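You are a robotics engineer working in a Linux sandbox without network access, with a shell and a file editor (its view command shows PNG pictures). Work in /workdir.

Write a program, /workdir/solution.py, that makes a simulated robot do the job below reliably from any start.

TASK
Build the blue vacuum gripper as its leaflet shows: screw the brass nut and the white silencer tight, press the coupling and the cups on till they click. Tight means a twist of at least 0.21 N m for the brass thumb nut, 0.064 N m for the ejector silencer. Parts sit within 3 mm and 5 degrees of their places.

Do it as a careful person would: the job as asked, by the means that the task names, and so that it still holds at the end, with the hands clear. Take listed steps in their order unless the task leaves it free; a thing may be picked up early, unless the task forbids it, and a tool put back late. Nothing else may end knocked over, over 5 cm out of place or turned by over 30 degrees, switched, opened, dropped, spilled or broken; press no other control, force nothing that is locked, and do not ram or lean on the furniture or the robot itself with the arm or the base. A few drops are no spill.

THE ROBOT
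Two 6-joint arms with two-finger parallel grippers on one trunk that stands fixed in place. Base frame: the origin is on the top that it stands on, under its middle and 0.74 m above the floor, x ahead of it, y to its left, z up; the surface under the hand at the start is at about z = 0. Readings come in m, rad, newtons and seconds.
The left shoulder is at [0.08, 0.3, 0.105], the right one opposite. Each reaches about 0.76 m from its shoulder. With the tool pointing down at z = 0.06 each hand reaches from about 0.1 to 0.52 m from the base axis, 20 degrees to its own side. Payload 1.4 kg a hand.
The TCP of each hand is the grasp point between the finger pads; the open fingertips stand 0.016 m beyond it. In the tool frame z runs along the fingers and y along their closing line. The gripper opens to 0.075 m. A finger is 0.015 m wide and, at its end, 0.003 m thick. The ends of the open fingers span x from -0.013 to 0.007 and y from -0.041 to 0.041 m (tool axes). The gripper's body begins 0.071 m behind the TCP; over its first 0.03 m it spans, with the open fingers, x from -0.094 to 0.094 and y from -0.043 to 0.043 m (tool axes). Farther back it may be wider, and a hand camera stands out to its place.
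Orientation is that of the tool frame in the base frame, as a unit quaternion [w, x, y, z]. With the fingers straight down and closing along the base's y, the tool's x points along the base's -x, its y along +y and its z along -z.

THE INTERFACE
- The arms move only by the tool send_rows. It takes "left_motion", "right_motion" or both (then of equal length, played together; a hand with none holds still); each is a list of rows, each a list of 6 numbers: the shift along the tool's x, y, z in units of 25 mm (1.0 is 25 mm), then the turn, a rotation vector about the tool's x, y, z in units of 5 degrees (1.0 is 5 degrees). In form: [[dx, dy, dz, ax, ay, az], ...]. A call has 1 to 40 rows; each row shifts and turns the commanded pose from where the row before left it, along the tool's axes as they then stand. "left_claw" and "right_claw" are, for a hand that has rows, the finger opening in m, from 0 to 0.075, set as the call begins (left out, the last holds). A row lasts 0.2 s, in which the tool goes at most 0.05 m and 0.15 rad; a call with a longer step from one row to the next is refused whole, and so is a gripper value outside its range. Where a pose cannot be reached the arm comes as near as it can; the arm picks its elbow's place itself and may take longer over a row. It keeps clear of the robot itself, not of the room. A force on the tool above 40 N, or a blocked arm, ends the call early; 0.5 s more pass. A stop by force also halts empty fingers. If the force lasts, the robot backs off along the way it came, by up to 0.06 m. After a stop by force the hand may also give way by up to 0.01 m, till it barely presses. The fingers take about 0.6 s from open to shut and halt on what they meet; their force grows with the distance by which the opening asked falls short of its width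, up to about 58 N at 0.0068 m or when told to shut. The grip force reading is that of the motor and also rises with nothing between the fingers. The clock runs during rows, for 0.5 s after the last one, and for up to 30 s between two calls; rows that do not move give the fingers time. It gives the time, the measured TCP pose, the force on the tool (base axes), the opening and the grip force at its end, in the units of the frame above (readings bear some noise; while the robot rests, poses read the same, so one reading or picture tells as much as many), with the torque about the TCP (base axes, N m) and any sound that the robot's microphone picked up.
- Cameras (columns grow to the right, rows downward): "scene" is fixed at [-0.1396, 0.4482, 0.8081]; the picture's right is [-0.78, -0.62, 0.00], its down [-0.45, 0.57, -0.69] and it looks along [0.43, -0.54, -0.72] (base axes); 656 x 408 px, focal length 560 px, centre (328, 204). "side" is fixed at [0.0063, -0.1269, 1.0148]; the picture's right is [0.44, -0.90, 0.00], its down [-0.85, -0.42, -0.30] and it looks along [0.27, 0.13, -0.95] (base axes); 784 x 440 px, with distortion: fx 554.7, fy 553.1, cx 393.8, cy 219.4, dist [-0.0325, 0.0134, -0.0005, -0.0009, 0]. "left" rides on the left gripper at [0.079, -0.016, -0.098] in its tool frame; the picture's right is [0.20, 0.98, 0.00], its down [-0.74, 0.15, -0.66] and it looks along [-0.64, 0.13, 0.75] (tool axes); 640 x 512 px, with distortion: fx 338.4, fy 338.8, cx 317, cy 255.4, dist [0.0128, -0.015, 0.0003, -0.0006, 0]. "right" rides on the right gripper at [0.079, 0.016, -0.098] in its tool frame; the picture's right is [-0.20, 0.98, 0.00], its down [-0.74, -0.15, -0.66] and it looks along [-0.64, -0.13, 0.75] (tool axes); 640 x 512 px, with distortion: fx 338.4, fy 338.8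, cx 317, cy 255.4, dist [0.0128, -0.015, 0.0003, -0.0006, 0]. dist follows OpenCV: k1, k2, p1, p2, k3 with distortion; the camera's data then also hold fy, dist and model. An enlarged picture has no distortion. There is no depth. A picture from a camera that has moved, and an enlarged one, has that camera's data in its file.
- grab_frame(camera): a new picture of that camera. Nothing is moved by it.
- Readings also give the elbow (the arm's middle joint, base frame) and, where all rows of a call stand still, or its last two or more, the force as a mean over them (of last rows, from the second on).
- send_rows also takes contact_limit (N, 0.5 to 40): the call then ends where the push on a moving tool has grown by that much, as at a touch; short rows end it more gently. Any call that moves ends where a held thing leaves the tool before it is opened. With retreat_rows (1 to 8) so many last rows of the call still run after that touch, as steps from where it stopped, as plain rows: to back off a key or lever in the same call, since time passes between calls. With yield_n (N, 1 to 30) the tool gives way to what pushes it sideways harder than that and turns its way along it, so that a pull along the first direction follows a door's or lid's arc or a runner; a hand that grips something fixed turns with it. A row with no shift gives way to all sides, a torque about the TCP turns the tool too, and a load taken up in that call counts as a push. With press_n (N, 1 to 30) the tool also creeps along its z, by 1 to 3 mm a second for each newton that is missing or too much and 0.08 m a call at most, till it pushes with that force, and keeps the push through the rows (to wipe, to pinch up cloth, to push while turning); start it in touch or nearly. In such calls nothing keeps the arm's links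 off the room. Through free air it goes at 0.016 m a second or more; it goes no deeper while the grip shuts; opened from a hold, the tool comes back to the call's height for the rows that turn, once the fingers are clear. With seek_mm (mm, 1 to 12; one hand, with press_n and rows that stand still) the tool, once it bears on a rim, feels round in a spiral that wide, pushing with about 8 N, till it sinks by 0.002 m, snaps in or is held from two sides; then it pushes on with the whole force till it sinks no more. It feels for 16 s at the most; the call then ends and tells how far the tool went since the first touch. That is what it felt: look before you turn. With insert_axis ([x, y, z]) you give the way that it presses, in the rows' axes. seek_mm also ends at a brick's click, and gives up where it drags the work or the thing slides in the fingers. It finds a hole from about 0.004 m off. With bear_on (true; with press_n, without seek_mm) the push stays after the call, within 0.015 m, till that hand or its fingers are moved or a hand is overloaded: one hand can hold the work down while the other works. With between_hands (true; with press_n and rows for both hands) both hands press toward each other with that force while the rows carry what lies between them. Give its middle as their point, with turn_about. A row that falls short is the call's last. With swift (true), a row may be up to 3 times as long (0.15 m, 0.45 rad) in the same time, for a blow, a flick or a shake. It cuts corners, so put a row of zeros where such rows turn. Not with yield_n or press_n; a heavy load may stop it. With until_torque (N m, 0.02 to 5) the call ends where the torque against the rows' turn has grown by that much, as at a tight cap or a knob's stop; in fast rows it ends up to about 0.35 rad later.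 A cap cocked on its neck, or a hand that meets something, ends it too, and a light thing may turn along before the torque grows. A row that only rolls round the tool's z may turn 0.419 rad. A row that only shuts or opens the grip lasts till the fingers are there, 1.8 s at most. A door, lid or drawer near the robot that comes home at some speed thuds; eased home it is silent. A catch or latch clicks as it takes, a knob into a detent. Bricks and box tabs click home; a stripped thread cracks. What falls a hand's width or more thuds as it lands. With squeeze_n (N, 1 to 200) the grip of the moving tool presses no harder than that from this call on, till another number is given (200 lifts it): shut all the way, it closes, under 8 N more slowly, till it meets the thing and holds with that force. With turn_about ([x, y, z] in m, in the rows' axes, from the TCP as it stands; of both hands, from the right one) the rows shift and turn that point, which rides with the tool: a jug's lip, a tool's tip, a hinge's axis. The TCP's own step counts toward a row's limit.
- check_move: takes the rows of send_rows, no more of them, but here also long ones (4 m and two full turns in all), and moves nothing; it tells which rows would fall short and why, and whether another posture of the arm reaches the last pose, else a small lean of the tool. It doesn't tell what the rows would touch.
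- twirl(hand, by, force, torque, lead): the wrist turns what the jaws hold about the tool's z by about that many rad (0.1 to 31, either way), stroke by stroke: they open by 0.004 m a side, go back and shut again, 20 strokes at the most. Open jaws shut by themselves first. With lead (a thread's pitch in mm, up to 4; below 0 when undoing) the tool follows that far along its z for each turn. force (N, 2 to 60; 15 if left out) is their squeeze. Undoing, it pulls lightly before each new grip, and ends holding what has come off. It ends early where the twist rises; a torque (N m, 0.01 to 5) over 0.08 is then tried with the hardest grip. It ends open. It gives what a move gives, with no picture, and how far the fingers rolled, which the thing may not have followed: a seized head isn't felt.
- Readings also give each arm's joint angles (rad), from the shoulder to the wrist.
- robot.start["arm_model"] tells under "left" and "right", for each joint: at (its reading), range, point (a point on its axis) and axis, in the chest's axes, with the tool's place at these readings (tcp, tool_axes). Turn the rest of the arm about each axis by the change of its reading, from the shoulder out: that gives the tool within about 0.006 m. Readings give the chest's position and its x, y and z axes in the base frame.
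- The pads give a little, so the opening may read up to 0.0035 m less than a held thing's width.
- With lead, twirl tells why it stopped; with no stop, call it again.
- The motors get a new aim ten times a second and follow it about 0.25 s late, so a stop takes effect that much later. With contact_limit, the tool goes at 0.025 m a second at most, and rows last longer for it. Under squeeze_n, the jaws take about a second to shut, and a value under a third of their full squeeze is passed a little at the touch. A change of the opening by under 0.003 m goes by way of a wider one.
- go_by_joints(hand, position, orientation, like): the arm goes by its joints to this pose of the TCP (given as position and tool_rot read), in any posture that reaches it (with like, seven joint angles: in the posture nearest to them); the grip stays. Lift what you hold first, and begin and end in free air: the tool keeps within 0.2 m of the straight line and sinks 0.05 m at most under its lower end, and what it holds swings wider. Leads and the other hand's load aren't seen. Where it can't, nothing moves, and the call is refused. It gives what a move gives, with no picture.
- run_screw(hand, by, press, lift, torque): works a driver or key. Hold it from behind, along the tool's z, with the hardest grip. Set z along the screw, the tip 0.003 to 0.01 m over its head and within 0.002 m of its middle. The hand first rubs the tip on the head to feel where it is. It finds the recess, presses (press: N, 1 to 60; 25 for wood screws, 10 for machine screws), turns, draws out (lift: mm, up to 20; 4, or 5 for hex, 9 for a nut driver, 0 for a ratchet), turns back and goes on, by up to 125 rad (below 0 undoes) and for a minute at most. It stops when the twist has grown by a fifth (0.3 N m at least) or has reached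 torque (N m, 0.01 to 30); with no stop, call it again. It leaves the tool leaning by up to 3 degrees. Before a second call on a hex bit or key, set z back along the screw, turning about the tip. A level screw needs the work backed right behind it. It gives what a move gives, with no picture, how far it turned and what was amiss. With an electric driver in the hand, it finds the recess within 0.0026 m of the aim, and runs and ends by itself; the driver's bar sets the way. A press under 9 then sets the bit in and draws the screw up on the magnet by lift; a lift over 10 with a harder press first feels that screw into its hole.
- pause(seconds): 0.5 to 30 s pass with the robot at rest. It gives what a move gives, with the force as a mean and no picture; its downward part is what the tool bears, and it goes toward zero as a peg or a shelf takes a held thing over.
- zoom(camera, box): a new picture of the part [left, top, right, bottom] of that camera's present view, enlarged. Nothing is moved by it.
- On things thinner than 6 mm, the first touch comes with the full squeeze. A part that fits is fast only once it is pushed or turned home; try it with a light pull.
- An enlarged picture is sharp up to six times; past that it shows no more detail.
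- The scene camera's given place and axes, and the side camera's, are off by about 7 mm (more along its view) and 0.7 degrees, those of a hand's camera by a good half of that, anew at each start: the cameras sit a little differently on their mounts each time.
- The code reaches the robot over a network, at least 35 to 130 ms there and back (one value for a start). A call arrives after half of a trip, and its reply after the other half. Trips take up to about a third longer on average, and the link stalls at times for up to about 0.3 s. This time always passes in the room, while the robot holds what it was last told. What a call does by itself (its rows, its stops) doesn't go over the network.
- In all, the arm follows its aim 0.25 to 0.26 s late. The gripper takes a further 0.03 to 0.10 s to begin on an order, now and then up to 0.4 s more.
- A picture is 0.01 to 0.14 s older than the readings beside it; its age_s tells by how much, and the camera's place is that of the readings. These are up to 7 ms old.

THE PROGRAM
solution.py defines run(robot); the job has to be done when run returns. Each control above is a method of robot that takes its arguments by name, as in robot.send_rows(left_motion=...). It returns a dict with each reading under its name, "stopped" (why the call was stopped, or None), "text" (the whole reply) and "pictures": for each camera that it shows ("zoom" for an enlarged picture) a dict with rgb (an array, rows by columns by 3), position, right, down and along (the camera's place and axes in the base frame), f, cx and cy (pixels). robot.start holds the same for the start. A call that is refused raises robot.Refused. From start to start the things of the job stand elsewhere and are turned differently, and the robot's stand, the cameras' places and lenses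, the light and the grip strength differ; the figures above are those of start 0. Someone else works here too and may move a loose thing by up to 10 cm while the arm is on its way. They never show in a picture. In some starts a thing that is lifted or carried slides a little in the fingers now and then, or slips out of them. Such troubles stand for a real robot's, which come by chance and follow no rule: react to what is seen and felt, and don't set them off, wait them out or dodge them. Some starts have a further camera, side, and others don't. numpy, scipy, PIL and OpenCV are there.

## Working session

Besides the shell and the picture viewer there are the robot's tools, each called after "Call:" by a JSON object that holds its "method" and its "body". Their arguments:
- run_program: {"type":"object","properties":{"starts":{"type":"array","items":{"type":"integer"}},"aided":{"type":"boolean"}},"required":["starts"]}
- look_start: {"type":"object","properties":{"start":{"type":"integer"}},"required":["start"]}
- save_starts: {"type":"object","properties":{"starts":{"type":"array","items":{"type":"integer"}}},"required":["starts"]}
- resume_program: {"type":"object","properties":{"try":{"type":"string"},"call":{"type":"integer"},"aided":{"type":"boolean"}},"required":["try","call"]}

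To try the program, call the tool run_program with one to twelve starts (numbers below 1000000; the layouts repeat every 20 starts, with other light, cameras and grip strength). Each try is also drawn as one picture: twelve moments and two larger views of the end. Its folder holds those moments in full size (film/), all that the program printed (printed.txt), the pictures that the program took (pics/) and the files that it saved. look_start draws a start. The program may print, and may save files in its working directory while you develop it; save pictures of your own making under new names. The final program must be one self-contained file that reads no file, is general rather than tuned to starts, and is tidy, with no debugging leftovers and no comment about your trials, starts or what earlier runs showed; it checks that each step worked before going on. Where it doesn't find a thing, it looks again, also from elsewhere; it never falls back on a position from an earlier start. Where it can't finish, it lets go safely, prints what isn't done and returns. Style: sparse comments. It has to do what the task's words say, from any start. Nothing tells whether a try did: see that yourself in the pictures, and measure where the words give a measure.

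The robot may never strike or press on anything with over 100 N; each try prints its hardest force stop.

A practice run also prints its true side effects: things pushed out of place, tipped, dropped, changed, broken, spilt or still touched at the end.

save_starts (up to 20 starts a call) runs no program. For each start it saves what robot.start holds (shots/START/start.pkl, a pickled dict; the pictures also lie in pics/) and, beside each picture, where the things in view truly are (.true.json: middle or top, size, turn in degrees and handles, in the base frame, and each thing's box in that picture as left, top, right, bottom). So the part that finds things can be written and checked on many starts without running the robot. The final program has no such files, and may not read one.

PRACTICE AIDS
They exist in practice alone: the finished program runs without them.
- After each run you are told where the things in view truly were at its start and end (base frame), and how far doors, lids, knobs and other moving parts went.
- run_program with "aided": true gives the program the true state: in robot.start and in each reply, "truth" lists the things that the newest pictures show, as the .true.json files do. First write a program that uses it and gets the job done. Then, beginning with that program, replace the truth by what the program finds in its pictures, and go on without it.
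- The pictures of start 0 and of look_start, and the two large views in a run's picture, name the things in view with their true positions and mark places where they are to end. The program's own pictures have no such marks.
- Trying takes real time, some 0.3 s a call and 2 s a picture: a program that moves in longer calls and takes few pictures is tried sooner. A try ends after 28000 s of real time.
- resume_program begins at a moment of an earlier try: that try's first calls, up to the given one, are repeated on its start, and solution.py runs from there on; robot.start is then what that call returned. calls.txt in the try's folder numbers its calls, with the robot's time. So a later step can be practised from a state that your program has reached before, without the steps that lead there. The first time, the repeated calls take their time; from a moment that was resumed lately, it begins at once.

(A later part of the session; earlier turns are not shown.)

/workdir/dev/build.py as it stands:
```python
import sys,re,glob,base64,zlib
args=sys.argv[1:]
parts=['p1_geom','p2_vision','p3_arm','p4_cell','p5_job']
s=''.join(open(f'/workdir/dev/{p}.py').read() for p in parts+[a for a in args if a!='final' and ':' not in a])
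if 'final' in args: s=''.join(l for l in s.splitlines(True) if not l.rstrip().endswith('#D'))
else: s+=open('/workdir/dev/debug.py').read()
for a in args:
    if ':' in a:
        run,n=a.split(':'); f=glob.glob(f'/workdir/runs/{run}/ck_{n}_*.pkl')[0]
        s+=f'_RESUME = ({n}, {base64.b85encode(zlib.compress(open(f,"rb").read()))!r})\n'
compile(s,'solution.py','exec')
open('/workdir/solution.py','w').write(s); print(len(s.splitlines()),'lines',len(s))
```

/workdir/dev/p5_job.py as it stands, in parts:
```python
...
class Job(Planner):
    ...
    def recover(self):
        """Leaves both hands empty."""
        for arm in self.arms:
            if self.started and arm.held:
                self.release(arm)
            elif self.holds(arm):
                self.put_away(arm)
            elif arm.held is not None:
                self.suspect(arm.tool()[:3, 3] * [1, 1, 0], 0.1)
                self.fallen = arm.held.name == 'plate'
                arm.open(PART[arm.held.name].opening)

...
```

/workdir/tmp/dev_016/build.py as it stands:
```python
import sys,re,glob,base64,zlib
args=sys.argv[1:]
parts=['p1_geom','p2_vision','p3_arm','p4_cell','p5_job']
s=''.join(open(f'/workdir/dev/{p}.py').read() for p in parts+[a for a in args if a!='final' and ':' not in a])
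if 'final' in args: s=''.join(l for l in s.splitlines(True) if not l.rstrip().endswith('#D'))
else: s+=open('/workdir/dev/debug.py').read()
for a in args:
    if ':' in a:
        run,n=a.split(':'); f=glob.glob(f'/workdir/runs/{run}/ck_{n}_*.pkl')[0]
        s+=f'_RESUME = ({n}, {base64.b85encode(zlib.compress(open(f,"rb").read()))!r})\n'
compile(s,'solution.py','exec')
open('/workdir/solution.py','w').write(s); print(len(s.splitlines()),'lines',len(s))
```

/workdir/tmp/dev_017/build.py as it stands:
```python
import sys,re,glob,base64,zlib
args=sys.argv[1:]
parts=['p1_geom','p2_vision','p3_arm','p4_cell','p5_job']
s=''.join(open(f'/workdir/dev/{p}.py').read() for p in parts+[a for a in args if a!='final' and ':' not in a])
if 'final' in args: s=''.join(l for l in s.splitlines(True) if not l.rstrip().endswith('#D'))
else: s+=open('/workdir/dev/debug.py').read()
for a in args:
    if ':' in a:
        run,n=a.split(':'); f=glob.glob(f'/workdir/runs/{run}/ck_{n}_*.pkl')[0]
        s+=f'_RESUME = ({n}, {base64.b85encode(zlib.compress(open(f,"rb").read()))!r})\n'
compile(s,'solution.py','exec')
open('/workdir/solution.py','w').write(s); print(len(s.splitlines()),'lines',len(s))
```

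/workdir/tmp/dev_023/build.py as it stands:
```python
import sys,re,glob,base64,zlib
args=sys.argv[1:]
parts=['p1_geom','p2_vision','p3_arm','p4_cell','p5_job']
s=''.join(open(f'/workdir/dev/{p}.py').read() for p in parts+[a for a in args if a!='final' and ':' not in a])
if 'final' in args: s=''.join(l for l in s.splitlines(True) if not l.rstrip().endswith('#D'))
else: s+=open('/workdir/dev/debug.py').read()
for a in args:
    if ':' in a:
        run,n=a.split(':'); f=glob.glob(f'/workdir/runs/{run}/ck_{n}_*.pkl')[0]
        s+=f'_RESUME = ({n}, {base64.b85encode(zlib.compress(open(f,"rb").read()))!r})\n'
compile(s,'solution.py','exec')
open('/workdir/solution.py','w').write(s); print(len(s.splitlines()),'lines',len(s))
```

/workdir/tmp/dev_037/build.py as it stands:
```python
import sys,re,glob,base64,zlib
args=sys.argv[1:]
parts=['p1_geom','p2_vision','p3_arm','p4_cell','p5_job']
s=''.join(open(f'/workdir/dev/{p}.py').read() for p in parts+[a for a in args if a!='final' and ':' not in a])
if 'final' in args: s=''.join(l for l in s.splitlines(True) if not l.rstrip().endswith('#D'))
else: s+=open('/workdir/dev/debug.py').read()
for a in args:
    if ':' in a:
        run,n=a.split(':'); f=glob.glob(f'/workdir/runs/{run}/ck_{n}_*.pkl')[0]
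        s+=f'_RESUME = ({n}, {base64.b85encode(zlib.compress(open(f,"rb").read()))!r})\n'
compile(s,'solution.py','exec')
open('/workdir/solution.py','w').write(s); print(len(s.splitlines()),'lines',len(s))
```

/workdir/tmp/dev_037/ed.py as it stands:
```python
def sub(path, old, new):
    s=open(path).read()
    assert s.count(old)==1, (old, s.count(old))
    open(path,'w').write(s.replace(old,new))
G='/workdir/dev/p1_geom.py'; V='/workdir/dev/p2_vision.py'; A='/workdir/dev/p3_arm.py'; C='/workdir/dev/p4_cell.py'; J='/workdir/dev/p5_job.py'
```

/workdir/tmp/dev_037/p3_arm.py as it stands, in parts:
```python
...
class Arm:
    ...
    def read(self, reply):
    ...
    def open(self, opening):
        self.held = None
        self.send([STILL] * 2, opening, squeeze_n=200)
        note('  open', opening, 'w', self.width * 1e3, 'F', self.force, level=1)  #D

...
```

```bash
cd /workdir && cat dev/p3_arm.py
```

```text
# ---------------------------------------------------------------- arms

JOINTS = [0, 1, 3, 4, 5, 6]
FRICTION = np.array([4, 10, 8, 7, 7, 6]) * 1e-3  # how far each motor trails its aim, rad
STIFFNESS = np.array([80, 80, 80, 10, 10, 10.0])  # N m for each rad that a motor is off its aim
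PLAY = np.array([1.7, 0.7, 0.3, 0.6, 1.2, 0.5]) * 1e-3  # how far each link trails its motor, rad
SAG = np.array([0, 13.3, -8.1, 103, 90, 0]) * 1e-3  # rad for each kg m that a joint bears
MASSES = np.triu(np.tile([1.0, 0.6, 0.4, 0.9], (6, 1)), -1)
# What is unknown at each start: joint offsets, the arm's footing, the camera's seat.
SPREAD = np.r_[0.012, 0.015, 0.015, 0.05, 0.03, 0.06, [1.5 * MM] * 3, 6e-3, 6e-3, 3e-3, [4 * MM] * 3, [5e-3] * 3]
STILL = [0.0] * 6
WIDEST = 0.075
PAD = np.array([0.7, 0, 9]) * MM  # the middle of the pads' ends, in the tool frame


def finger_section(h):
    """The corners (x, y from the pad, z) of a finger at h mm from its tip."""
    thick = np.interp(h, [0, 28, 51, 87], [2.8, 7.7, 17.4, 28])
    return np.array([(x, y, 16.4 - h) for x in (7, -5.6 - 0.86 * h) for y in (0, thick)]) * MM


FINGER = [Block(np.r_[finger_section(a), finger_section(b)]) for a, b in ((0, 28), (28, 87))]
FINGER_OUTLINE = np.array([(7.0, 17.4, -35), (6.8, 7.7, -11.5), (6.6, 2.8, 16.6), (6.2, 0, 15.6), (-5.4, 0, 15.4),
                           (-28.7, 0.56, -12)]) * MM
FINGER_POINTS = np.vstack([np.linspace(*finger_section(h)[k::2], 3 + h // 9) for k in (0, 1)
                           for h in (0, 4, 8, 13, 18, 24, 30, 37, 45, 54, 64, 75, 87)])
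PALM = box((-92, 10), (-47, 47), (-101, -70))
FOOT = Lathe([(42, 0), (42, 60), (58, 60), (58, 150)])
FOOT_PLATE = box((-38, 38), (-104, 104), (0, 3))
# The robot keeps its hands, as it reads them, out of these.
FOOT_GUARD = Balls(np.r_[np.linspace((0, -67, 44.5), (0, 67, 44.5), 11), [(0, 0, 95), (0, 0, 113)]] * MM,
                   np.r_[[44.5] * 11, 65, 65] * MM)
POLE_GUARD = Thing('guard', Balls(np.array([45 * UP]) * MM, np.array([60]) * MM), frame())


def read_pose(reply, side):
    w, x, y, z = reply[side + '_tool_rot']
    return frame(reply[side + '_position'], Rotation.from_quat([x, y, z, w]).as_matrix())


def both_fingers(points, opening):
    return [(points + SIDEWAYS * opening / 2) * [1, side, 1] for side in (1, -1)]


def reachable(q):
    return np.isfinite(q).all(-1)


class Arm:
    """One arm. Joint angles are as read; poses are true ones, by way of the calibration."""

    def __init__(self, robot, side):
        self.robot, self.side = robot, side
        self.inward = 1 if side == 'right' else -1
        model, chest = robot.start['arm_model'][side], np.array(robot.start['chest position'])
        self.rest, self.limits = np.array(model['at'])[JOINTS], np.array(model['range'])[JOINTS]
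        self.points, self.axes = np.array(model['point'])[JOINTS] + chest, unit(np.array(model['axis'])[JOINTS])
        self.rest_tool = frame(model['tcp'] + chest, squared(model['tool_axes']))
        self.spans = np.diff(np.r_[self.points, [self.rest_tool[:3, 3]]], axis=0)[..., None]
        self.lens = View(robot.start['pictures'][side])
        self.given_mount = inverse(read_pose(robot.start, side)) @ self.lens.pose
        self.camera_middle = np.array([86, 16 * self.inward, -106]) * MM
        self.errors, self.seat, self.seat_weight = np.zeros(18), np.zeros(6), np.zeros((6, 6))
        self.seated, self.sightings = False, []
        self.drag = np.zeros(6)  # which way friction holds each joint back, -1 to 1
        self.heard = ''
        self.read(robot.start)
        self.aim = self.motor
        self.held = None  # a Thing, in the tool frame

    # -- geometry

    def chain(self, q):
        """The tool's pose, and each joint's point and axis."""
        turns = rot(self.axes * (q - self.rest)[..., None])
        for k in range(1, 6):
            turns[..., k, :, :] = turns[..., k - 1, :, :] @ turns[..., k, :, :]
        spans = (turns @ self.spans)[..., 0]
        ends = self.points[0] + np.cumsum(spans, -2)
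        tool = frame(ends[..., 5, :], turns[..., 5, :, :] @ self.rest_tool[:3, :3])
        return tool, ends - spans, (turns @ self.axes[..., None])[..., 0]

    def invert(self, pose, q=None):
        """The angles for a pose; NaN where there are none."""
        if q is None:
            wrist = apply(pose, [-0.044, 0, -0.17]) - self.points[0]
            bearing = np.arctan2(wrist[..., 1], wrist[..., 0])
            roll = (bearing - np.arctan2(pose[..., 1, 1], pose[..., 0, 1]) + 1.5 * np.pi) % (2 * np.pi) - np.pi
            q = np.stack(np.broadcast_arrays(bearing * self.inward, 0.2, 1.6, 1.2, np.pi / 2, roll * self.inward), -1)
        for _ in range(16):
            tool, points, axes = self.chain(q)
            miss = difference(pose, tool)
            found = np.abs(miss).max(-1) < 2e-5
            if found.all():
                break
            slope = np.concatenate([cross(axes, tool[..., None, :3, 3] - points), axes], -1)
            step = np.linalg.solve(slope @ slope.swapaxes(-1, -2) + 1e-7 * np.eye(6), slope @ miss[..., None])[..., 0]
            q = q + step / np.maximum(1, 2 * np.abs(step).max(-1, keepdims=True))
        return np.where(found[..., None], q, np.nan)

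    def bend(self, q, errors):
        tool, points, axes = self.chain(q)
        weights = np.concatenate([points[..., 2:5, :], apply(tool, [0, 0, -0.11])[..., None, :]], -2)
        levers = ((weights[..., None, :, :] - points[..., None, :]) * cross(axes, UP)[..., None, :]).sum(-1)
        return errors[..., :6] + SAG * (levers * MASSES).sum(-1)

    def footing(self, errors):
        """Where the arm stands, given that its tool starts about where it is read."""
        bent = self.chain(self.rest + self.bend(self.rest, errors))[0]
        return nudged(frame(self.rest_tool[:3, 3] + 1.8 * MM * UP), errors[..., 6:12]) @ frame(-bent[..., :3, 3])

    def tool(self, q=None, errors=None):
        q, errors = self.q if q is None else q, self.errors if errors is None else errors
        return self.footing(errors) @ self.chain(q + self.bend(q, errors))[0]

    def camera(self, q=None, errors=None):
        return self.tool(q, errors) @ nudged(self.given_mount, (self.errors if errors is None else errors)[..., 12:])

    def joints_for(self, pose, seed=None, margin=0.03):
        """The angles that put the tool there; NaN where it is out of reach."""
        true = self.invert(inverse(self.footing(self.errors)) @ pose, seed)
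        q = true - self.bend(true - self.bend(true, self.errors), self.errors)
        within = (q > self.limits[:, 0] + margin) & (q < self.limits[:, 1] - margin)
        return np.where(within.all(-1, keepdims=True), q, np.nan)

    def limbs(self, q):
        """Balls that cover the camera, the wrist, the forearm and the upper arm."""
        footing = self.footing(self.errors)
        tool, points, axes = self.chain(q + self.bend(q, self.errors))
        near = np.array([(60, 10 * self.inward, -105), (30, 0, -105), (-44, 0, -110), (-44, 0, -150)]) * MM
        near = np.r_[[self.camera_middle], near]
        motor = points[..., 4:5, :] - axes[..., 4:5, :] * self.inward * np.array([[-0.04], [0.01], [0.048]])
        share = np.linspace(0, 1, 6)[:, None]
        rods = [points[..., k:k + 1, :] * (1 - share) + points[..., k - 1:k, :] * share for k in (3, 2)]
        radii = np.r_[20, 13, 15, 40, 36, 40, 42, 40, 45, [38] * 4, 55, 55, [42] * 4, 48] * MM
        return apply(footing, np.concatenate([apply(tool, near), motor, *rods], -2)), radii

    def gaps(self, q, things, opening, load=None):
        """The least gap between the arm, with its load, and the things or the robot's feet."""
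        points = np.vstack([PALM.corners] + both_fingers(FINGER_POINTS, opening))
        guards = [POLE_GUARD] + [Thing('guard', FOOT_GUARD, frame(self.points[0] * [1, side, 0])) for side in (1, -1)]
        margins = np.r_[19, [-2] * 8, [2.5] * (len(points) - 8)] * MM
        guarded = clearance(apply(self.chain(q)[0], np.r_[[self.camera_middle], points]), margins, guards, -1)
        if load is not None:
            points = np.r_[points, apply(load.pose, load.shape.corners[::1 + len(load.shape.corners) // 60])]
            points = np.r_[points, apply(load.pose, load.shape.edges(UP)[::3, :3])]
        hand, (limbs, radii) = apply(self.tool(q), points), self.limbs(q)
        floor = np.r_[np.zeros(16), np.full(len(points) - 8, -4 * MM)]  # fingers and load may skim the mat
        own = clearance(np.concatenate([limbs[..., :8, :], hand], -2), np.r_[radii[:8], np.zeros(len(points))],
                        things + self.foot(), floor)
        return np.min([own, guarded, clearance(limbs[..., 8:-2, :], radii[8:-2], things)], axis=0)

    def foot(self):
        return [Thing('arm', shape, frame(self.points[0] * [1, 1, 0])) for shape in (FOOT, FOOT_PLATE)]

    def fingers(self, tool=None):
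        return [Thing('finger', Block(points), self.tool() if tool is None else tool) for block in FINGER
                for points in both_fingers(block.corners, self.width)]

    def bulk(self, q=None):
        """The whole arm, as things that are in the way or in the picture; the camera comes last."""
        q = self.q if q is None else q
        tool, (limbs, radii) = self.tool(q), self.limbs(q)
        balls = [Thing('arm', Balls(limbs[some], radii[some]), frame()) for some in (slice(3, None), slice(3))]
        return self.fingers(tool) + [Thing('arm', PALM, tool)] + self.foot() + balls

    # -- calibration

    def calibrate(self, body, free=False):
        """Finds the errors that best explain the sightings of the body; with free, the body's pose too."""
        q, seen, weights = (np.array(column) for column in zip(*self.sightings))
        spread = np.r_[SPREAD, np.array([0.05, 0.05, 1 * MM, 0.01, 0.01, 0.1]) if free else np.full(6, 1e-6)]
        x = np.r_[self.errors, np.zeros(6)]
        for _ in range(4):
            tries = x + np.r_[[np.zeros(24)], np.eye(24) * 1e-6][:, None]
            miss = difference(self.camera(q, tries[..., :18]) @ seen, nudged(body, tries[..., 18:]))
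            miss = (weights @ miss[..., None])[..., 0]
            miss = (miss / np.sqrt(1 + (miss[0] ** 2).sum(-1, keepdims=True) / 20)).reshape(25, -1)
            slope = (miss[1:] - miss[0]) / 1e-6
            curve, pull = slope @ slope.T + np.diag(1 / spread ** 2), slope @ miss[0] + x / spread ** 2
            curve[12:18, 12:18] += self.seat_weight
            pull[12:18] += self.seat_weight @ (x[12:18] - self.seat)
            x = x - np.linalg.solve(curve, pull)
        self.errors = x[:18]
        return nudged(body, x[18:])

    def find_seat(self):
        """Finds how the camera sits on the hand, from the outline of the open fingers."""
        view = self.look(apply(self.tool(), [0, 0, -0.005]), 0.1)
        view.pose = self.given_mount
        edges = [line_edge(a, b, 1.2 * MM)[1:-1] if norm(a - b) > 4 * MM else line_edge(a, b, 0.4 * MM)[1:-1]
                 for corners in both_fingers(FINGER_OUTLINE, self.width) for a, b in zip(corners, corners[1:])]
        jaws = Block(np.eye(4)[:, :3] * MM + 0.2 * UP, np.vstack(edges))
        pivot = frame(self.given_mount[:3, 3])
        jaws.lines[:, :3] -= pivot[:3, 3]
        fits = []
        for nearer in np.array([0, 5, -5, 10, -10, 15, -15]) * MM:
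            guess = Thing('fingers', jaws, shifted(pivot, unit(pivot[:3, 3]) * nearer))
            fit = fit_pose([view], [guess], (), 16 * MM, (5 * MM, 5e-3), 4 * MM)
            fits.append(fit_pose([view], [guess.at(fit.pose)], (), 0, (5 * MM, 5e-3), 0.8 * MM))
            if fits[-1].support > 0.75:
                break
        fit = max(fits, key=lambda fit: fit.support)
        show(view, 'seat', [Thing('fingers', jaws, fit.pose)], text=f'{fit.support:.2f}')  #D
        if fit.support < 0.6:
            return False
        self.seat = difference(pivot @ inverse(fit.pose) @ self.given_mount, self.given_mount)
        self.seat_weight = np.linalg.inv(np.linalg.inv(fit.information + np.diag(1 / SPREAD[12:] ** 2))
                                         + np.diag([0.15 * MM] * 3 + [1e-4] * 3) ** 2)
        self.errors[12:] = self.seat
        note('seat', self.side, self.seat * 1e3, fit.support)  #D
        return True

    # -- moving

    def read(self, reply):
        self.reply = reply
        angles = np.array(reply[self.side + '_joint angles'])[JOINTS]
        refined = self.invert(read_pose(reply, self.side), angles)
        self.motor = refined if reachable(refined) else angles
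        self.width = reply[self.side + '_grip_width']
        self.force = np.array(reply.get(self.side + '_mean force', reply[self.side + '_contact_force']))
        self.moment = np.array(reply[self.side + '_moment'])
        self.heard += str(reply.get('heard', ''))

    @property
    def q(self):
        return self.motor - self.drag * PLAY

    def rows(self, aims, swift):
        rows, last = [], self.chain(self.aim)[0]
        for goal in self.chain(np.array(aims))[0]:
            step = difference(goal, last)
            count = int(1 + max(norm(step[:3]) / 0.045, norm(step[3:]) / (0.4 if swift else 0.145)))
            for _ in range(count):
                rows.append(np.r_[step[:3] @ last[:3, :3] / 0.025, step[3:] @ last[:3, :3] / (5 * DEG)] / count)
                last = nudged(last, step / count)
        return [row.tolist() for row in rows]

    def send(self, rows, opening=None, **options):
        if opening is not None:
            options[self.side + '_claw'] = float(np.clip(opening, 0, WIDEST))
        for k in range(0, len(rows), 40):
            try:
                self.read(self.robot.send_rows(**{self.side + '_motion': rows[k:k + 40]}, **options))
            except self.robot.Refused as refusal:
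                self.lost_aim()
                raise Trouble(f'a move was refused: {refusal}')
            if self.reply['stopped']:
                self.lost_aim()
                raise Trouble(f'the {self.side} arm was stopped: {self.reply["stopped"]}')

    def lost_aim(self):
        self.aim, self.drag = self.motor, np.zeros(6)

    def drive(self, aims, drag, opening=None, wait=0, touching=False, **options):
        """Sends the motors through these aims. In free air, where they come to rest tells where the command is."""
        self.send(self.rows(aims, options.get('swift')) + [STILL] * wait, opening, **options)
        self.aim, self.drag = aims[-1], drag
        if 'out of reach' in self.reply['text'] and norm((self.tool(self.aim) - self.tool())[:3, 3]) > 12 * MM:
            self.lost_aim()
            raise Trouble(f'the {self.side} arm fell short of its aim')
        if not touching:
            likely = self.motor + drag * FRICTION
            self.aim = likely + np.clip(0.4 * (self.aim - likely), -3e-3, 3e-3)

    def correct(self, shift):
        """Takes note that the command lies that far from where it was thought to be."""
        aim = self.invert(shifted(self.chain(self.aim)[0], shift), self.aim)
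        if reachable(aim):
            self.aim = aim

    def bearing(self, q):
        """How far each motor must be led to push down with one newton on what the fingers hold."""
        tool, points, axes = self.chain(q + self.bend(q, self.errors))
        point = apply(tool, PAD if self.held is None else self.held.middle)
        return -cross(axes, point[..., None, :] - points)[..., 2] / STIFFNESS

    def twist(self):
        """The twist against a clockwise turn, beyond friction: by the moment read, and by how far the wrist lags."""
        lag = self.drag[5] * (self.aim - self.motor)[5] - 1.7 * FRICTION[5]
        return (self.moment[2] - 0.03 + 0.9 * STIFFNESS[5] * lag) / 2

    def follow(self, path, opening=None, wait=0, push=0.0, **options):
        """Runs through joint angles, leading each joint by as much as its friction holds it back."""
        last, drag, aims = self.q, self.drag, []
        for q in path:
            drag = drag + (np.sign(q - last) - drag) * np.clip(np.abs(q - last) / 1.5e-3 - 0.3, 0, 1)
            aims.append(q + drag * (FRICTION + PLAY))
            last = q
        self.drive(aims + push * self.bearing(path), drag, opening, wait, **options)
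        note('  moved', len(path), difference(self.tool(), self.tool(last)) * 1e3, 'F', self.force, 'M', self.moment, 'w', self.width * 1e3, self.reply['stopped'], level=1)  #D

    def path(self, poses, near=True):
        q = self.joints_for(np.array(poses), self.q if near else None, margin=0.003)
        if not reachable(q).all():
            raise Trouble(f'the {self.side} arm cannot reach the place')
        return q

    def sweep(self, start, goal, step=0.036):
        """Joint angles evenly spaced from start to goal."""
        tools = self.chain(np.linspace(start, goal, 5))[0]
        ways = difference(tools[1:], tools[:-1])
        count = int(1 + 4 * max(norm(ways[:, :3]).max(), norm(ways[:, 3:]).max() * 0.277) / step)
        return np.linspace(start, goal, count + 1)[1:]

    def move(self, *corners, step=0.012, **options):
        """Goes straight from corner to corner."""
        poses = [self.tool()]
        for corner in corners:
            way = difference(corner, poses[-1])
            poses += steps(poses[-1], corner, int(1 + max(norm(way[:3]) / step, norm(way[3:]) / 0.13)))
        self.follow(self.path(poses[1:]), **options)

    def lift(self, rise, way=UP, **options):
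        """Goes up in a straight line, or as far of the way as the arm reaches."""
        q = self.joints_for(shifted(self.tool(), np.outer([1, 2, 3], way) * rise / 3), self.q, margin=0.003)
        if reachable(q[0]):
            self.follow(q[reachable(q)], **options)

    def ease(self, goals, tremor=(2.1, 0.5), push=0.0, touching=False):
        """Goes through poses near by, a row for each, with a fading tremor that keeps the joints from sticking.

        With push (N, for each row) it also bears straight down on what it holds."""
        aims = self.path(goals) + np.multiply.outer(push, self.bearing(self.q))
        swings = np.linspace(*tremor, len(aims) - 1) * (-1) ** np.arange(len(aims) - 1)
        aims[:-1] += np.outer(swings, FRICTION * [1, 1, -1, 1, 1, 1])
        self.drive(aims, np.zeros(6), touching=touching)
        note('  eased', difference(self.tool(), goals[-1]) * 1e3, 'F', self.force * 1.0, 'e', (aims[-1] - self.motor) * 1e3, self.reply['stopped'], level=1)  #D

    def settle(self, goal, within, tries=2):
        for _ in range(tries):
            miss = difference(self.tool(), goal)
            if norm(miss[:3] * [1, 1, 0.6]) > within or norm(miss[3:]) > 0.4 * DEG + 8 * within:
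                self.ease(steps(self.tool(), goal, 3) + [goal] * 6)

    def open(self, opening):
        self.held = None
        self.send([STILL] * 2, opening, squeeze_n=200)
        note('  open', opening, 'w', self.width * 1e3, 'F', self.force, level=1)  #D

    def shut(self, force):
        for _ in range(3):
            self.send([STILL] * 3, 0, squeeze_n=force)
            note('  shut', force, 'w', self.width * 1e3, self.reply[self.side + '_finger_force'], 'F', self.force, level=1)  #D
            if self.reply[self.side + '_finger_force'] > 0.7 * min(force, 40):
                break

    def look(self, around=None, size=0.0):
        """The hand camera's whole picture, or the part of it that spans that size around a point."""
        if around is None:
            picture = self.robot.grab_frame(camera=self.side)['pictures'][self.side]
        else:
            self.lens.pose = self.camera()
            half = np.clip(size * self.lens.scale(around) / 2, 43, 250) * np.array([1.25, 1])
            middle = np.clip(self.lens.pixel(around), half, self.lens.size - half)
            window = np.r_[middle - half, middle + half].tolist()
            picture = self.robot.zoom(camera=self.side, box=window)['pictures']['zoom']
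        view = View(picture)
        motor = self.invert(view.pose @ inverse(self.given_mount), self.motor)
        if reachable(motor):
            self.motor = motor
        view.pose, view.q = self.camera(), self.q
        return view
```

```bash
cd /workdir && python - <<'P'
exec(open('/workdir/dev/ed.py').read())
sub(J,"self.fallen = arm.held.name == 'plate'","self.fallen |= arm.held.name == 'plate'")
P
python dev/build.py x7; df -h /workdir | tail -1
```

```text
2238 lines 114949
/dev/vda        252G  6.7G   75G   9% /
```

Call:
{"method": "run_program", "body": {"starts": [342,344,346,360,361,363,364,365,366,367]}}

```text
start 342: the program ran to its end; ended at 474 s after 230 calls; force stops 0; side effects: none; picture: runs/039_start342/film.png
truly, at the start (base frame, m): cup stem middle [0.255, 0.024, 0.024], turned 11.0 degrees; cup stem middle [0.419, -0.21, 0.024], turned 85.0 degrees; cup stem middle [0.165, 0.063, 0.024], turned -93.0 degrees; cup stem middle [0.228, 0.067, 0.024], turned -43.0 degrees; clamp plate middle [0.344, -0.261, 0.005], turned 72.0 degrees; brass thumb nut middle [0.147, -0.196, 0.008], turned 41.0 degrees; ejector silencer middle [0.125, -0.014, 0.015], turned 90.0 degrees; hose coupling middle [0.472, -0.247, 0.012], turned -95.0 degrees; suction cup middle [0.298, 0.178, 0.012], turned 39.0 degrees; suction cup middle [0.454, -0.12, 0.012], turned -171.0 degrees; suction cup middle [0.235, -0.077, 0.012], turned -151.0 degrees; suction cup middle [0.54, -0.258, 0.012], turned -173.0 degrees; blue pump head middle [0.36, 0.32, 0.013], turned -90.0 degrees; inlet filter middle [0.465, 0.33, 0.02], turned -90.0 degrees; valve plate middle [0.36, 0.408, 0.005], turned -90.0 degrees; pump diaphragm middle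 [0.468, 0.405, 0.007], turned -90.0 degrees
truly, at the end (base frame, m): cup stem middle [0.356, -0.1, 0.056], turned -12.0 degrees; cup stem middle [0.323, -0.01, 0.056], turned -170.0 degrees; cup stem middle [0.357, -0.01, 0.056], turned 11.0 degrees; cup stem middle [0.322, -0.1, 0.056], turned -89.0 degrees; clamp plate middle [0.402, -0.121, 0.011], turned -92.0 degrees; brass thumb nut middle [0.147, -0.196, 0.008], turned 41.0 degrees; ejector silencer middle [0.125, -0.014, 0.015], turned 90.0 degrees; hose coupling middle [0.472, -0.247, 0.012], turned -95.0 degrees; suction cup middle [0.298, 0.178, 0.012], turned 39.0 degrees; suction cup middle [0.165, -0.046, 0.011], turned -109.0 degrees; suction cup middle [0.235, -0.077, 0.012], turned -151.0 degrees; suction cup middle [0.54, -0.258, 0.012], turned -173.0 degrees; green lens middle [0.17, -0.455, 0.028], turned -90.0 degrees; red bulb middle [0.08, -0.455, 0.014], turned -90.0 degrees; terminal housing middle [0.11, -0.545, 0.026], turned -90.0 degrees; top cover middle [0.21, -0.555, 0.008], turned -90.0 degrees
drops 1 drops 2 drops 3 Stopped: no hand can take the plate.
Not fitted: 1 x plate, 1 x nut, 1 x silencer, 1 x coupling, 4 x cup.

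start 344: the program ran to its end; ended at 463 s after 203 calls; force stops 0; side effects: none; picture: runs/039_start344/film.png
truly, at the start (base frame, m): cup stem middle [0.463, 0.123, 0.024], turned 160.0 degrees; cup stem middle [0.27, 0.088, 0.024], turned 68.0 degrees; cup stem middle [0.18, -0.216, 0.024], turned -136.0 degrees; cup stem middle [0.48, -0.063, 0.024], turned -135.0 degrees; clamp plate middle [0.332, -0.426, 0.005], turned -45.0 degrees; brass thumb nut middle [0.16, -0.133, 0.008], turned 108.0 degrees; ejector silencer middle [0.312, -0.022, 0.015], turned 55.0 degrees; hose coupling middle [0.441, -0.038, 0.012], turned 92.0 degrees; suction cup middle [0.222, -0.154, 0.012], turned -169.0 degrees; suction cup middle [0.437, -0.305, 0.012], turned -57.0 degrees; suction cup middle [0.454, -0.21, 0.012], turned -137.0 degrees; suction cup middle [0.186, -0.025, 0.012], turned -95.0 degrees; valve plate middle [0.36, 0.308, 0.005], turned -90.0 degrees; inlet filter middle [0.465, 0.23, 0.02], turned -90.0 degrees; pump diaphragm middle [0.468, 0.305, 0.007], turned -90.0 degrees; blue pump head middle [0.36, 0.22, 0.013], turned -90.0 degrees
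truly, at the end (base frame, m): cup stem middle [0.323, -0.11, 0.056], turned 116.0 degrees; cup stem middle [0.357, -0.2, 0.056], turned -66.0 degrees; cup stem middle [0.323, -0.2, 0.056], turned -106.0 degrees; cup stem middle [0.357, -0.11, 0.056], turned -161.0 degrees; clamp plate middle [0.406, -0.187, 0.011], turned 88.0 degrees; brass thumb nut middle [0.16, -0.133, 0.008], turned 108.0 degrees; ejector silencer middle [0.312, -0.022, 0.015], turned 55.0 degrees; hose coupling middle [0.441, -0.038, 0.012], turned 92.0 degrees; suction cup middle [0.222, -0.154, 0.012], turned -169.0 degrees; suction cup middle [0.438, -0.296, 0.012], turned -99.0 degrees; suction cup middle [0.449, -0.187, 0.012], turned -85.0 degrees; suction cup middle [0.186, -0.025, 0.012], turned -95.0 degrees; link pipe middle [0.235, 0.475, 0.013], turned -90.0 degrees; green lens middle [0.17, -0.555, 0.028], turned -90.0 degrees; black thumb nut middle [0.235, 0.365, 0.008], turned -90.0 degrees; red bulb middle [0.08, -0.555, 0.014], turned -90.0 degrees
drops 1 drops 2 drops 3 drops 3 Stopped: no hand can take the plate.
Not fitted: 1 x plate, 1 x nut, 1 x silencer, 1 x coupling, 4 x cup.

start 346: the program ran to its end; ended at 472 s after 217 calls; force stops 0; side effects: none; picture: runs/039_start346/film.png
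truly, at the start (base frame, m): cup stem middle [0.18, -0.017, 0.024], turned -132.0 degrees; cup stem middle [0.209, 0.11, 0.024], turned 84.0 degrees; cup stem middle [0.292, 0.16, 0.024], turned -66.0 degrees; cup stem middle [0.182, -0.09, 0.024], turned -40.0 degrees; clamp plate middle [0.236, -0.344, 0.005], turned 150.0 degrees; brass thumb nut middle [0.078, -0.167, 0.008], turned 103.0 degrees; ejector silencer middle [0.201, -0.205, 0.015], turned 33.0 degrees; hose coupling middle [0.41, -0.096, 0.012], turned 16.0 degrees; suction cup middle [0.407, 0.05, 0.012], turned -54.0 degrees; suction cup middle [0.192, -0.142, 0.012], turned 161.0 degrees; suction cup middle [0.123, -0.044, 0.012], turned -127.0 degrees; suction cup middle [0.386, -0.336, 0.012], turned -172.0 degrees; inlet filter middle [0.415, 0.28, 0.02], turned -90.0 degrees; pump diaphragm middle [0.418, 0.355, 0.007], turned -90.0 degrees; blue pump head middle [0.31, 0.27, 0.013], turned -90.0 degrees; valve plate middle [0.31, 0.358, 0.005], turned -90.0 degrees
truly, at the end (base frame, m): cup stem middle [0.273, -0.15, 0.056], turned -162.0 degrees; cup stem middle [0.307, -0.06, 0.056], turned 174.0 degrees; cup stem middle [0.307, -0.15, 0.056], turned -107.0 degrees; cup stem middle [0.273, -0.06, 0.056], turned -55.0 degrees; clamp plate middle [0.323, -0.217, 0.005], turned -150.0 degrees; brass thumb nut middle [0.078, -0.167, 0.008], turned 103.0 degrees; ejector silencer middle [0.201, -0.205, 0.015], turned 33.0 degrees; hose coupling middle [0.41, -0.096, 0.012], turned 16.0 degrees; suction cup middle [0.407, 0.05, 0.012], turned -54.0 degrees; suction cup middle [0.192, -0.142, 0.012], turned 161.0 degrees; suction cup middle [0.123, -0.044, 0.012], turned -127.0 degrees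; suction cup middle [0.386, -0.336, 0.012], turned -172.0 degrees; black thumb nut middle [0.185, 0.415, 0.008], turned -90.0 degrees; green lens middle [0.12, -0.505, 0.028], turned -90.0 degrees; link pipe middle [0.185, 0.525, 0.013], turned -90.0 degrees; pump drive middle [0.29, 0.525, 0.05], turned -90.0 degrees
drops 1 drops 2 drops 3 drops 4 drops 4 Stopped: no hand can take the plate.
Not fitted: 1 x plate, 1 x nut, 1 x silencer, 1 x coupling, 4 x cup.

start 360: the program ran to its end; ended at 469 s after 232 calls; force stops 0; side effects: none; picture: runs/039_start360/film.png
truly, at the start (base frame, m): cup stem middle [0.329, 0.22, 0.024], turned -32.0 degrees; cup stem middle [0.233, 0.092, 0.024], turned 35.0 degrees; cup stem middle [0.248, 0.187, 0.024], turned -68.0 degrees; cup stem middle [0.238, 0.01, 0.024], turned 177.0 degrees; clamp plate middle [0.411, -0.278, 0.005], turned -31.0 degrees; brass thumb nut middle [0.128, 0.021, 0.008], turned 23.0 degrees; ejector silencer middle [0.252, -0.095, 0.015], turned -82.0 degrees; hose coupling middle [0.294, -0.238, 0.012], turned 178.0 degrees; suction cup middle [0.437, -0.023, 0.012], turned 27.0 degrees; suction cup middle [0.463, -0.087, 0.012], turned 170.0 degrees; suction cup middle [0.154, -0.104, 0.012], turned 117.0 degrees; suction cup middle [0.466, -0.143, 0.012], turned -65.0 degrees; blue pump head middle [0.36, 0.32, 0.013], turned -90.0 degrees; inlet filter middle [0.465, 0.33, 0.02], turned -90.0 degrees; valve plate middle [0.36, 0.408, 0.005], turned -90.0 degrees; pump diaphragm middle [0.468, 0.405, 0.007], turned -90.0 degrees
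truly, at the end (base frame, m): cup stem middle [0.358, -0.1, 0.056], turned -59.0 degrees; cup stem middle [0.323, -0.01, 0.056], turned -70.0 degrees; cup stem middle [0.357, -0.01, 0.056], turned 26.0 degrees; cup stem middle [0.324, -0.1, 0.056], turned 147.0 degrees; clamp plate middle [0.327, -0.174, 0.005], turned -167.0 degrees; brass thumb nut middle [0.128, 0.021, 0.008], turned 23.0 degrees; ejector silencer middle [0.252, -0.095, 0.015], turned -82.0 degrees; hose coupling middle [0.294, -0.238, 0.012], turned 178.0 degrees; suction cup middle [0.437, -0.023, 0.012], turned 27.0 degrees; suction cup middle [0.463, -0.087, 0.012], turned 170.0 degrees; suction cup middle [0.154, -0.104, 0.012], turned 117.0 degrees; suction cup middle [0.466, -0.143, 0.012], turned -65.0 degrees; green lens middle [0.17, -0.455, 0.028], turned -90.0 degrees; red bulb middle [0.08, -0.455, 0.014], turned -90.0 degrees; black thumb nut middle [0.235, 0.408, 0.008], turned -90.0 degrees; terminal housing middle [0.11, -0.545, 0.026], turned -90.0 degrees
drops 1 drops 2 drops 3 Stopped: no free way for the left arm.
While clearing up: no free way for the left arm.
While clearing up: no free way for the left arm.
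Not fitted: 1 x plate, 1 x nut, 1 x silencer, 1 x coupling, 4 x cup.

start 361: the program ran to its end; ended at 391 s after 175 calls; force stops 0; side effects: none; picture: runs/039_start361/film.png
truly, at the start (base frame, m): cup stem middle [0.205, -0.112, 0.024], turned 174.0 degrees; cup stem middle [0.436, -0.037, 0.024], turned -81.0 degrees; cup stem middle [0.208, -0.061, 0.024], turned 56.0 degrees; cup stem middle [0.257, -0.055, 0.024], turned 90.0 degrees; clamp plate middle [0.379, -0.27, 0.005], turned 1.0 degrees; brass thumb nut middle [0.339, -0.192, 0.008], turned -87.0 degrees; ejector silencer middle [0.127, 0.049, 0.015], turned 127.0 degrees; hose coupling middle [0.449, 0.016, 0.012], turned -44.0 degrees; suction cup middle [0.199, 0.045, 0.012], turned -56.0 degrees; suction cup middle [0.315, 0.243, 0.012], turned 94.0 degrees; suction cup middle [0.346, -0.342, 0.012], turned -74.0 degrees; suction cup middle [0.307, 0.076, 0.012], turned -100.0 degrees; blue pump head middle [0.36, 0.32, 0.013], turned -90.0 degrees; inlet filter middle [0.465, 0.33, 0.02], turned -90.0 degrees; valve plate middle [0.36, 0.408, 0.005], turned -90.0 degrees; pump diaphragm middle [0.468, 0.405, 0.007], turned -90.0 degrees
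truly, at the end (base frame, m): cup stem middle [0.357, -0.01, 0.056], turned 69.0 degrees; cup stem middle [0.357, -0.1, 0.056], turned 169.0 degrees; cup stem middle [0.323, -0.01, 0.056], turned 100.0 degrees; cup stem middle [0.323, -0.1, 0.056], turned 76.0 degrees; clamp plate middle [0.402, -0.072, 0.012], turned 91.0 degrees; brass thumb nut middle [0.339, -0.193, 0.008], turned -88.0 degrees; ejector silencer middle [0.127, 0.049, 0.015], turned 127.0 degrees; hose coupling middle [0.449, 0.016, 0.012], turned -44.0 degrees; suction cup middle [0.199, 0.045, 0.012], turned -56.0 degrees; suction cup middle [0.315, 0.243, 0.012], turned 94.0 degrees; suction cup middle [0.346, -0.342, 0.012], turned -74.0 degrees; suction cup middle [0.307, 0.076, 0.012], turned -100.0 degrees; green lens middle [0.17, -0.455, 0.028], turned -90.0 degrees; red bulb middle [0.08, -0.455, 0.014], turned -90.0 degrees; black thumb nut middle [0.235, 0.465, 0.008], turned -90.0 degrees; terminal housing middle [0.11, -0.545, 0.026], turned -90.0 degrees
drops 1 drops 2 drops 2 Stopped: no hand can take the plate.
Not fitted: 1 x plate, 1 x nut, 1 x silencer, 1 x coupling, 4 x cup.

start 363: the program ran to its end; ended at 584 s after 270 calls; force stops 0; side effects: none; picture: runs/039_start363/film.png
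truly, at the start (base frame, m): cup stem middle [0.13, -0.19, 0.024], turned -62.0 degrees; cup stem middle [0.032, -0.147, 0.008], turned 58.0 degrees; cup stem middle [0.432, 0.094, 0.024], turned -82.0 degrees; cup stem middle [0.103, 0.02, 0.024], turned 150.0 degrees; clamp plate middle [0.209, -0.394, 0.005], turned -8.0 degrees; brass thumb nut middle [0.244, 0.125, 0.008], turned 97.0 degrees; ejector silencer middle [0.386, 0.038, 0.015], turned 167.0 degrees; hose coupling middle [0.136, -0.104, 0.012], turned -157.0 degrees; suction cup middle [0.345, 0.149, 0.012], turned -79.0 degrees; suction cup middle [0.17, 0.066, 0.012], turned 150.0 degrees; suction cup middle [0.199, -0.315, 0.012], turned -143.0 degrees; suction cup middle [0.274, -0.321, 0.012], turned 39.0 degrees; pump diaphragm middle [0.368, 0.305, 0.007], turned -90.0 degrees; inlet filter middle [0.365, 0.23, 0.02], turned -90.0 degrees; vacuum gripper leaflet middle [0.491, -0.216, 0.133], turned -89.0 degrees; valve plate middle [0.26, 0.308, 0.005], turned -90.0 degrees
truly, at the end (base frame, m): cup stem middle [0.257, -0.2, 0.056], turned -57.0 degrees; cup stem middle [0.223, -0.2, 0.056], turned 21.0 degrees; cup stem middle [0.223, -0.11, 0.056], turned 158.0 degrees; cup stem middle [0.257, -0.11, 0.056], turned 106.0 degrees; clamp plate middle [0.302, -0.227, 0.012], turned 88.0 degrees; brass thumb nut middle [0.244, 0.125, 0.008], turned 97.0 degrees; ejector silencer middle [0.386, 0.038, 0.015], turned 167.0 degrees; hose coupling middle [0.136, -0.104, 0.012], turned -157.0 degrees; suction cup middle [0.345, 0.149, 0.012], turned -79.0 degrees; suction cup middle [0.17, 0.066, 0.012], turned 150.0 degrees; suction cup middle [0.199, -0.315, 0.012], turned -143.0 degrees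; suction cup middle [0.271, -0.32, 0.012], turned 37.0 degrees; link pipe middle [0.135, 0.475, 0.013], turned -90.0 degrees; pump drive middle [0.24, 0.475, 0.05], turned -90.0 degrees; black thumb nut middle [0.135, 0.365, 0.008], turned -90.0 degrees; green lens middle [0.07, -0.555, 0.028], turned -90.0 degrees
drops 1 drops 2 drops 3 drops 3 Stopped: no hand can take the plate.
Not fitted: 1 x plate, 1 x nut, 1 x silencer, 1 x coupling, 4 x cup.

start 364: the program ran to its end; ended at 447 s after 254 calls; force stops 0; side effects: none; picture: runs/039_start364/film.png
truly, at the start (base frame, m): cup stem middle [0.463, 0.123, 0.024], turned 160.0 degrees; cup stem middle [0.27, 0.088, 0.024], turned 68.0 degrees; cup stem middle [0.18, -0.216, 0.024], turned -136.0 degrees; cup stem middle [0.48, -0.063, 0.024], turned -135.0 degrees; clamp plate middle [0.332, -0.426, 0.005], turned -45.0 degrees; brass thumb nut middle [0.16, -0.133, 0.008], turned 108.0 degrees; ejector silencer middle [0.312, -0.022, 0.015], turned 55.0 degrees; hose coupling middle [0.441, -0.038, 0.012], turned 92.0 degrees; suction cup middle [0.222, -0.154, 0.012], turned -169.0 degrees; suction cup middle [0.437, -0.305, 0.012], turned -57.0 degrees; suction cup middle [0.454, -0.21, 0.012], turned -137.0 degrees; suction cup middle [0.186, -0.025, 0.012], turned -95.0 degrees; valve plate middle [0.36, 0.308, 0.005], turned -90.0 degrees; inlet filter middle [0.465, 0.23, 0.02], turned -90.0 degrees; pump diaphragm middle [0.468, 0.305, 0.007], turned -90.0 degrees; blue pump head middle [0.36, 0.22, 0.013], turned -90.0 degrees
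truly, at the end (base frame, m): cup stem middle [0.323, -0.2, 0.056], turned 115.0 degrees; cup stem middle [0.357, -0.11, 0.056], turned -67.0 degrees; cup stem middle [0.357, -0.2, 0.056], turned -122.0 degrees; cup stem middle [0.323, -0.11, 0.056], turned 122.0 degrees; clamp plate middle [0.34, -0.154, 0.054], turned -90.0 degrees; brass thumb nut middle [0.16, -0.133, 0.008], turned 108.0 degrees; ejector silencer middle [0.312, -0.022, 0.015], turned 55.0 degrees; hose coupling middle [0.441, -0.038, 0.012], turned 92.0 degrees; suction cup middle [0.222, -0.154, 0.012], turned -169.0 degrees; suction cup middle [0.438, -0.308, 0.012], turned -55.0 degrees; suction cup middle [0.454, -0.21, 0.012], turned -137.0 degrees; suction cup middle [0.186, -0.025, 0.012], turned -95.0 degrees; link pipe middle [0.235, 0.475, 0.013], turned -90.0 degrees; green lens middle [0.17, -0.555, 0.028], turned -90.0 degrees; red bulb middle [0.08, -0.555, 0.014], turned -90.0 degrees; black thumb nut middle [0.235, 0.308, 0.008], turned -90.0 degrees
drops 1 drops 2 drops 3 drops 4 drops 4 Not fitted: 1 x nut, 1 x silencer, 1 x coupling, 4 x cup.

start 365: the program ran to its end; ended at 458 s after 234 calls; force stops 0; side effects: none; picture: runs/039_start365/film.png
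truly, at the start (base frame, m): cup stem middle [0.297, 0.108, 0.024], turned -174.0 degrees; cup stem middle [0.308, -0.211, 0.024], turned 110.0 degrees; cup stem middle [0.19, -0.048, 0.024], turned -176.0 degrees; cup stem middle [0.387, 0.223, 0.024], turned -35.0 degrees; clamp plate middle [0.461, -0.349, 0.005], turned -94.0 degrees; brass thumb nut middle [0.223, -0.263, 0.008], turned 86.0 degrees; ejector silencer middle [0.153, -0.069, 0.015], turned 112.0 degrees; hose coupling middle [0.314, -0.263, 0.012], turned -174.0 degrees; suction cup middle [0.234, -0.003, 0.012], turned 101.0 degrees; suction cup middle [0.466, -0.019, 0.012], turned 9.0 degrees; suction cup middle [0.372, -0.208, 0.012], turned 5.0 degrees; suction cup middle [0.129, -0.167, 0.012], turned 71.0 degrees; blue pump head middle [0.36, 0.32, 0.013], turned -90.0 degrees; inlet filter middle [0.465, 0.33, 0.02], turned -90.0 degrees; valve plate middle [0.36, 0.408, 0.005], turned -90.0 degrees; pump diaphragm middle [0.468, 0.405, 0.007], turned -90.0 degrees
truly, at the end (base frame, m): cup stem middle [0.323, -0.01, 0.056], turned -128.0 degrees; cup stem middle [0.357, -0.1, 0.056], turned 156.0 degrees; cup stem middle [0.323, -0.1, 0.056], turned -161.0 degrees; cup stem middle [0.357, -0.01, 0.056], turned 13.0 degrees; clamp plate middle [0.358, -0.166, 0.005], turned 18.0 degrees; brass thumb nut middle [0.223, -0.263, 0.008], turned 86.0 degrees; ejector silencer middle [0.153, -0.069, 0.015], turned 112.0 degrees; hose coupling middle [0.314, -0.263, 0.012], turned -174.0 degrees; suction cup middle [0.234, -0.003, 0.012], turned 101.0 degrees; suction cup middle [0.466, -0.019, 0.012], turned 9.0 degrees; suction cup middle [0.42, -0.271, 0.012], turned 27.0 degrees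; suction cup middle [0.129, -0.167, 0.012], turned 71.0 degrees; green lens middle [0.17, -0.455, 0.028], turned -90.0 degrees; red bulb middle [0.08, -0.455, 0.014], turned -90.0 degrees; terminal housing middle [0.11, -0.545, 0.026], turned -90.0 degrees; top cover middle [0.21, -0.555, 0.008], turned -90.0 degrees
drops 1 drops 2 drops 3 drops 4 drops 4 Stopped: no hand can take the plate.
Not fitted: 1 x plate, 1 x nut, 1 x silencer, 1 x coupling, 4 x cup.

start 366: the program ran to its end; ended at 501 s after 252 calls; force stops 0; side effects: none; picture: runs/039_start366/film.png
truly, at the start (base frame, m): cup stem middle [0.18, -0.017, 0.024], turned -132.0 degrees; cup stem middle [0.209, 0.11, 0.024], turned 84.0 degrees; cup stem middle [0.292, 0.16, 0.024], turned -66.0 degrees; cup stem middle [0.182, -0.09, 0.024], turned -40.0 degrees; clamp plate middle [0.236, -0.344, 0.005], turned 150.0 degrees; brass thumb nut middle [0.078, -0.167, 0.008], turned 103.0 degrees; ejector silencer middle [0.201, -0.205, 0.015], turned 33.0 degrees; hose coupling middle [0.41, -0.096, 0.012], turned 16.0 degrees; suction cup middle [0.407, 0.05, 0.012], turned -54.0 degrees; suction cup middle [0.192, -0.142, 0.012], turned 161.0 degrees; suction cup middle [0.123, -0.044, 0.012], turned -127.0 degrees; suction cup middle [0.386, -0.336, 0.012], turned -172.0 degrees; inlet filter middle [0.415, 0.28, 0.02], turned -90.0 degrees; pump diaphragm middle [0.418, 0.355, 0.007], turned -90.0 degrees; blue pump head middle [0.31, 0.27, 0.013], turned -90.0 degrees; valve plate middle [0.31, 0.358, 0.005], turned -90.0 degrees
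truly, at the end (base frame, m): cup stem middle [0.307, -0.06, 0.056], turned -147.0 degrees; cup stem middle [0.273, -0.15, 0.056], turned 131.0 degrees; cup stem middle [0.307, -0.15, 0.056], turned -110.0 degrees; cup stem middle [0.273, -0.06, 0.056], turned -55.0 degrees; clamp plate middle [0.289, -0.104, 0.054], turned -90.0 degrees; brass thumb nut middle [0.078, -0.167, 0.008], turned 103.0 degrees; ejector silencer middle [0.201, -0.205, 0.015], turned 33.0 degrees; hose coupling middle [0.41, -0.096, 0.012], turned 16.0 degrees; suction cup middle [0.407, 0.05, 0.012], turned -54.0 degrees; suction cup middle [0.192, -0.142, 0.012], turned 161.0 degrees; suction cup middle [0.123, -0.044, 0.012], turned -127.0 degrees; suction cup middle [0.386, -0.336, 0.012], turned -172.0 degrees; black thumb nut middle [0.185, 0.415, 0.008], turned -90.0 degrees; green lens middle [0.12, -0.505, 0.028], turned -90.0 degrees; black thumb nut middle [0.185, 0.358, 0.008], turned -90.0 degrees; link pipe middle [0.185, 0.525, 0.013], turned -90.0 degrees
drops 1 drops 2 drops 3 drops 4 drops 4 Not fitted: 1 x nut, 1 x silencer, 1 x coupling, 4 x cup.

start 367: the program ran to its end; ended at 471 s after 234 calls; force stops 0; side effects: none; picture: runs/039_start367/film.png
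truly, at the start (base frame, m): cup stem middle [0.379, -0.074, 0.024], turned 148.0 degrees; cup stem middle [0.203, -0.317, 0.024], turned 23.0 degrees; cup stem middle [0.193, -0.059, 0.024], turned 158.0 degrees; cup stem middle [0.158, -0.213, 0.024], turned 168.0 degrees; clamp plate middle [0.365, -0.329, 0.005], turned -30.0 degrees; brass thumb nut middle [0.246, 0.018, 0.008], turned 108.0 degrees; ejector silencer middle [0.273, -0.349, 0.015], turned 31.0 degrees; hose coupling middle [0.197, -0.182, 0.012], turned -33.0 degrees; suction cup middle [0.205, -0.122, 0.012], turned 88.0 degrees; suction cup middle [0.113, -0.1, 0.012], turned 44.0 degrees; suction cup middle [0.045, -0.116, 0.012], turned 134.0 degrees; suction cup middle [0.303, -0.467, 0.012], turned 100.0 degrees; pump diaphragm middle [0.418, 0.305, 0.007], turned -90.0 degrees; inlet filter middle [0.415, 0.23, 0.02], turned -90.0 degrees; valve plate middle [0.31, 0.308, 0.005], turned -90.0 degrees; blue pump head middle [0.31, 0.22, 0.013], turned -90.0 degrees
truly, at the end (base frame, m): cup stem middle [0.273, -0.2, 0.056], turned 99.0 degrees; cup stem middle [0.307, -0.11, 0.056], turned 114.0 degrees; cup stem middle [0.273, -0.11, 0.056], turned 144.0 degrees; cup stem middle [0.307, -0.2, 0.056], turned -162.0 degrees; clamp plate middle [0.297, -0.264, 0.005], turned 13.0 degrees; brass thumb nut middle [0.246, 0.018, 0.008], turned 108.0 degrees; ejector silencer middle [0.274, -0.356, 0.015], turned 36.0 degrees; hose coupling middle [0.197, -0.182, 0.012], turned -33.0 degrees; suction cup middle [0.205, -0.122, 0.012], turned 88.0 degrees; suction cup middle [0.113, -0.1, 0.012], turned 44.0 degrees; suction cup middle [0.045, -0.116, 0.012], turned 134.0 degrees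; suction cup middle [0.303, -0.467, 0.012], turned 100.0 degrees; link pipe middle [0.185, 0.475, 0.013], turned -90.0 degrees; black thumb nut middle [0.185, 0.365, 0.008], turned -90.0 degrees; green lens middle [0.12, -0.555, 0.028], turned -90.0 degrees; pump drive middle [0.29, 0.475, 0.05], turned -90.0 degrees
drops 1 drops 2 drops 3 drops 4 drops 4 Stopped: no hand can take the plate.
Not fitted: 1 x plate, 1 x nut, 1 x silencer, 1 x coupling, 4 x cup.
```

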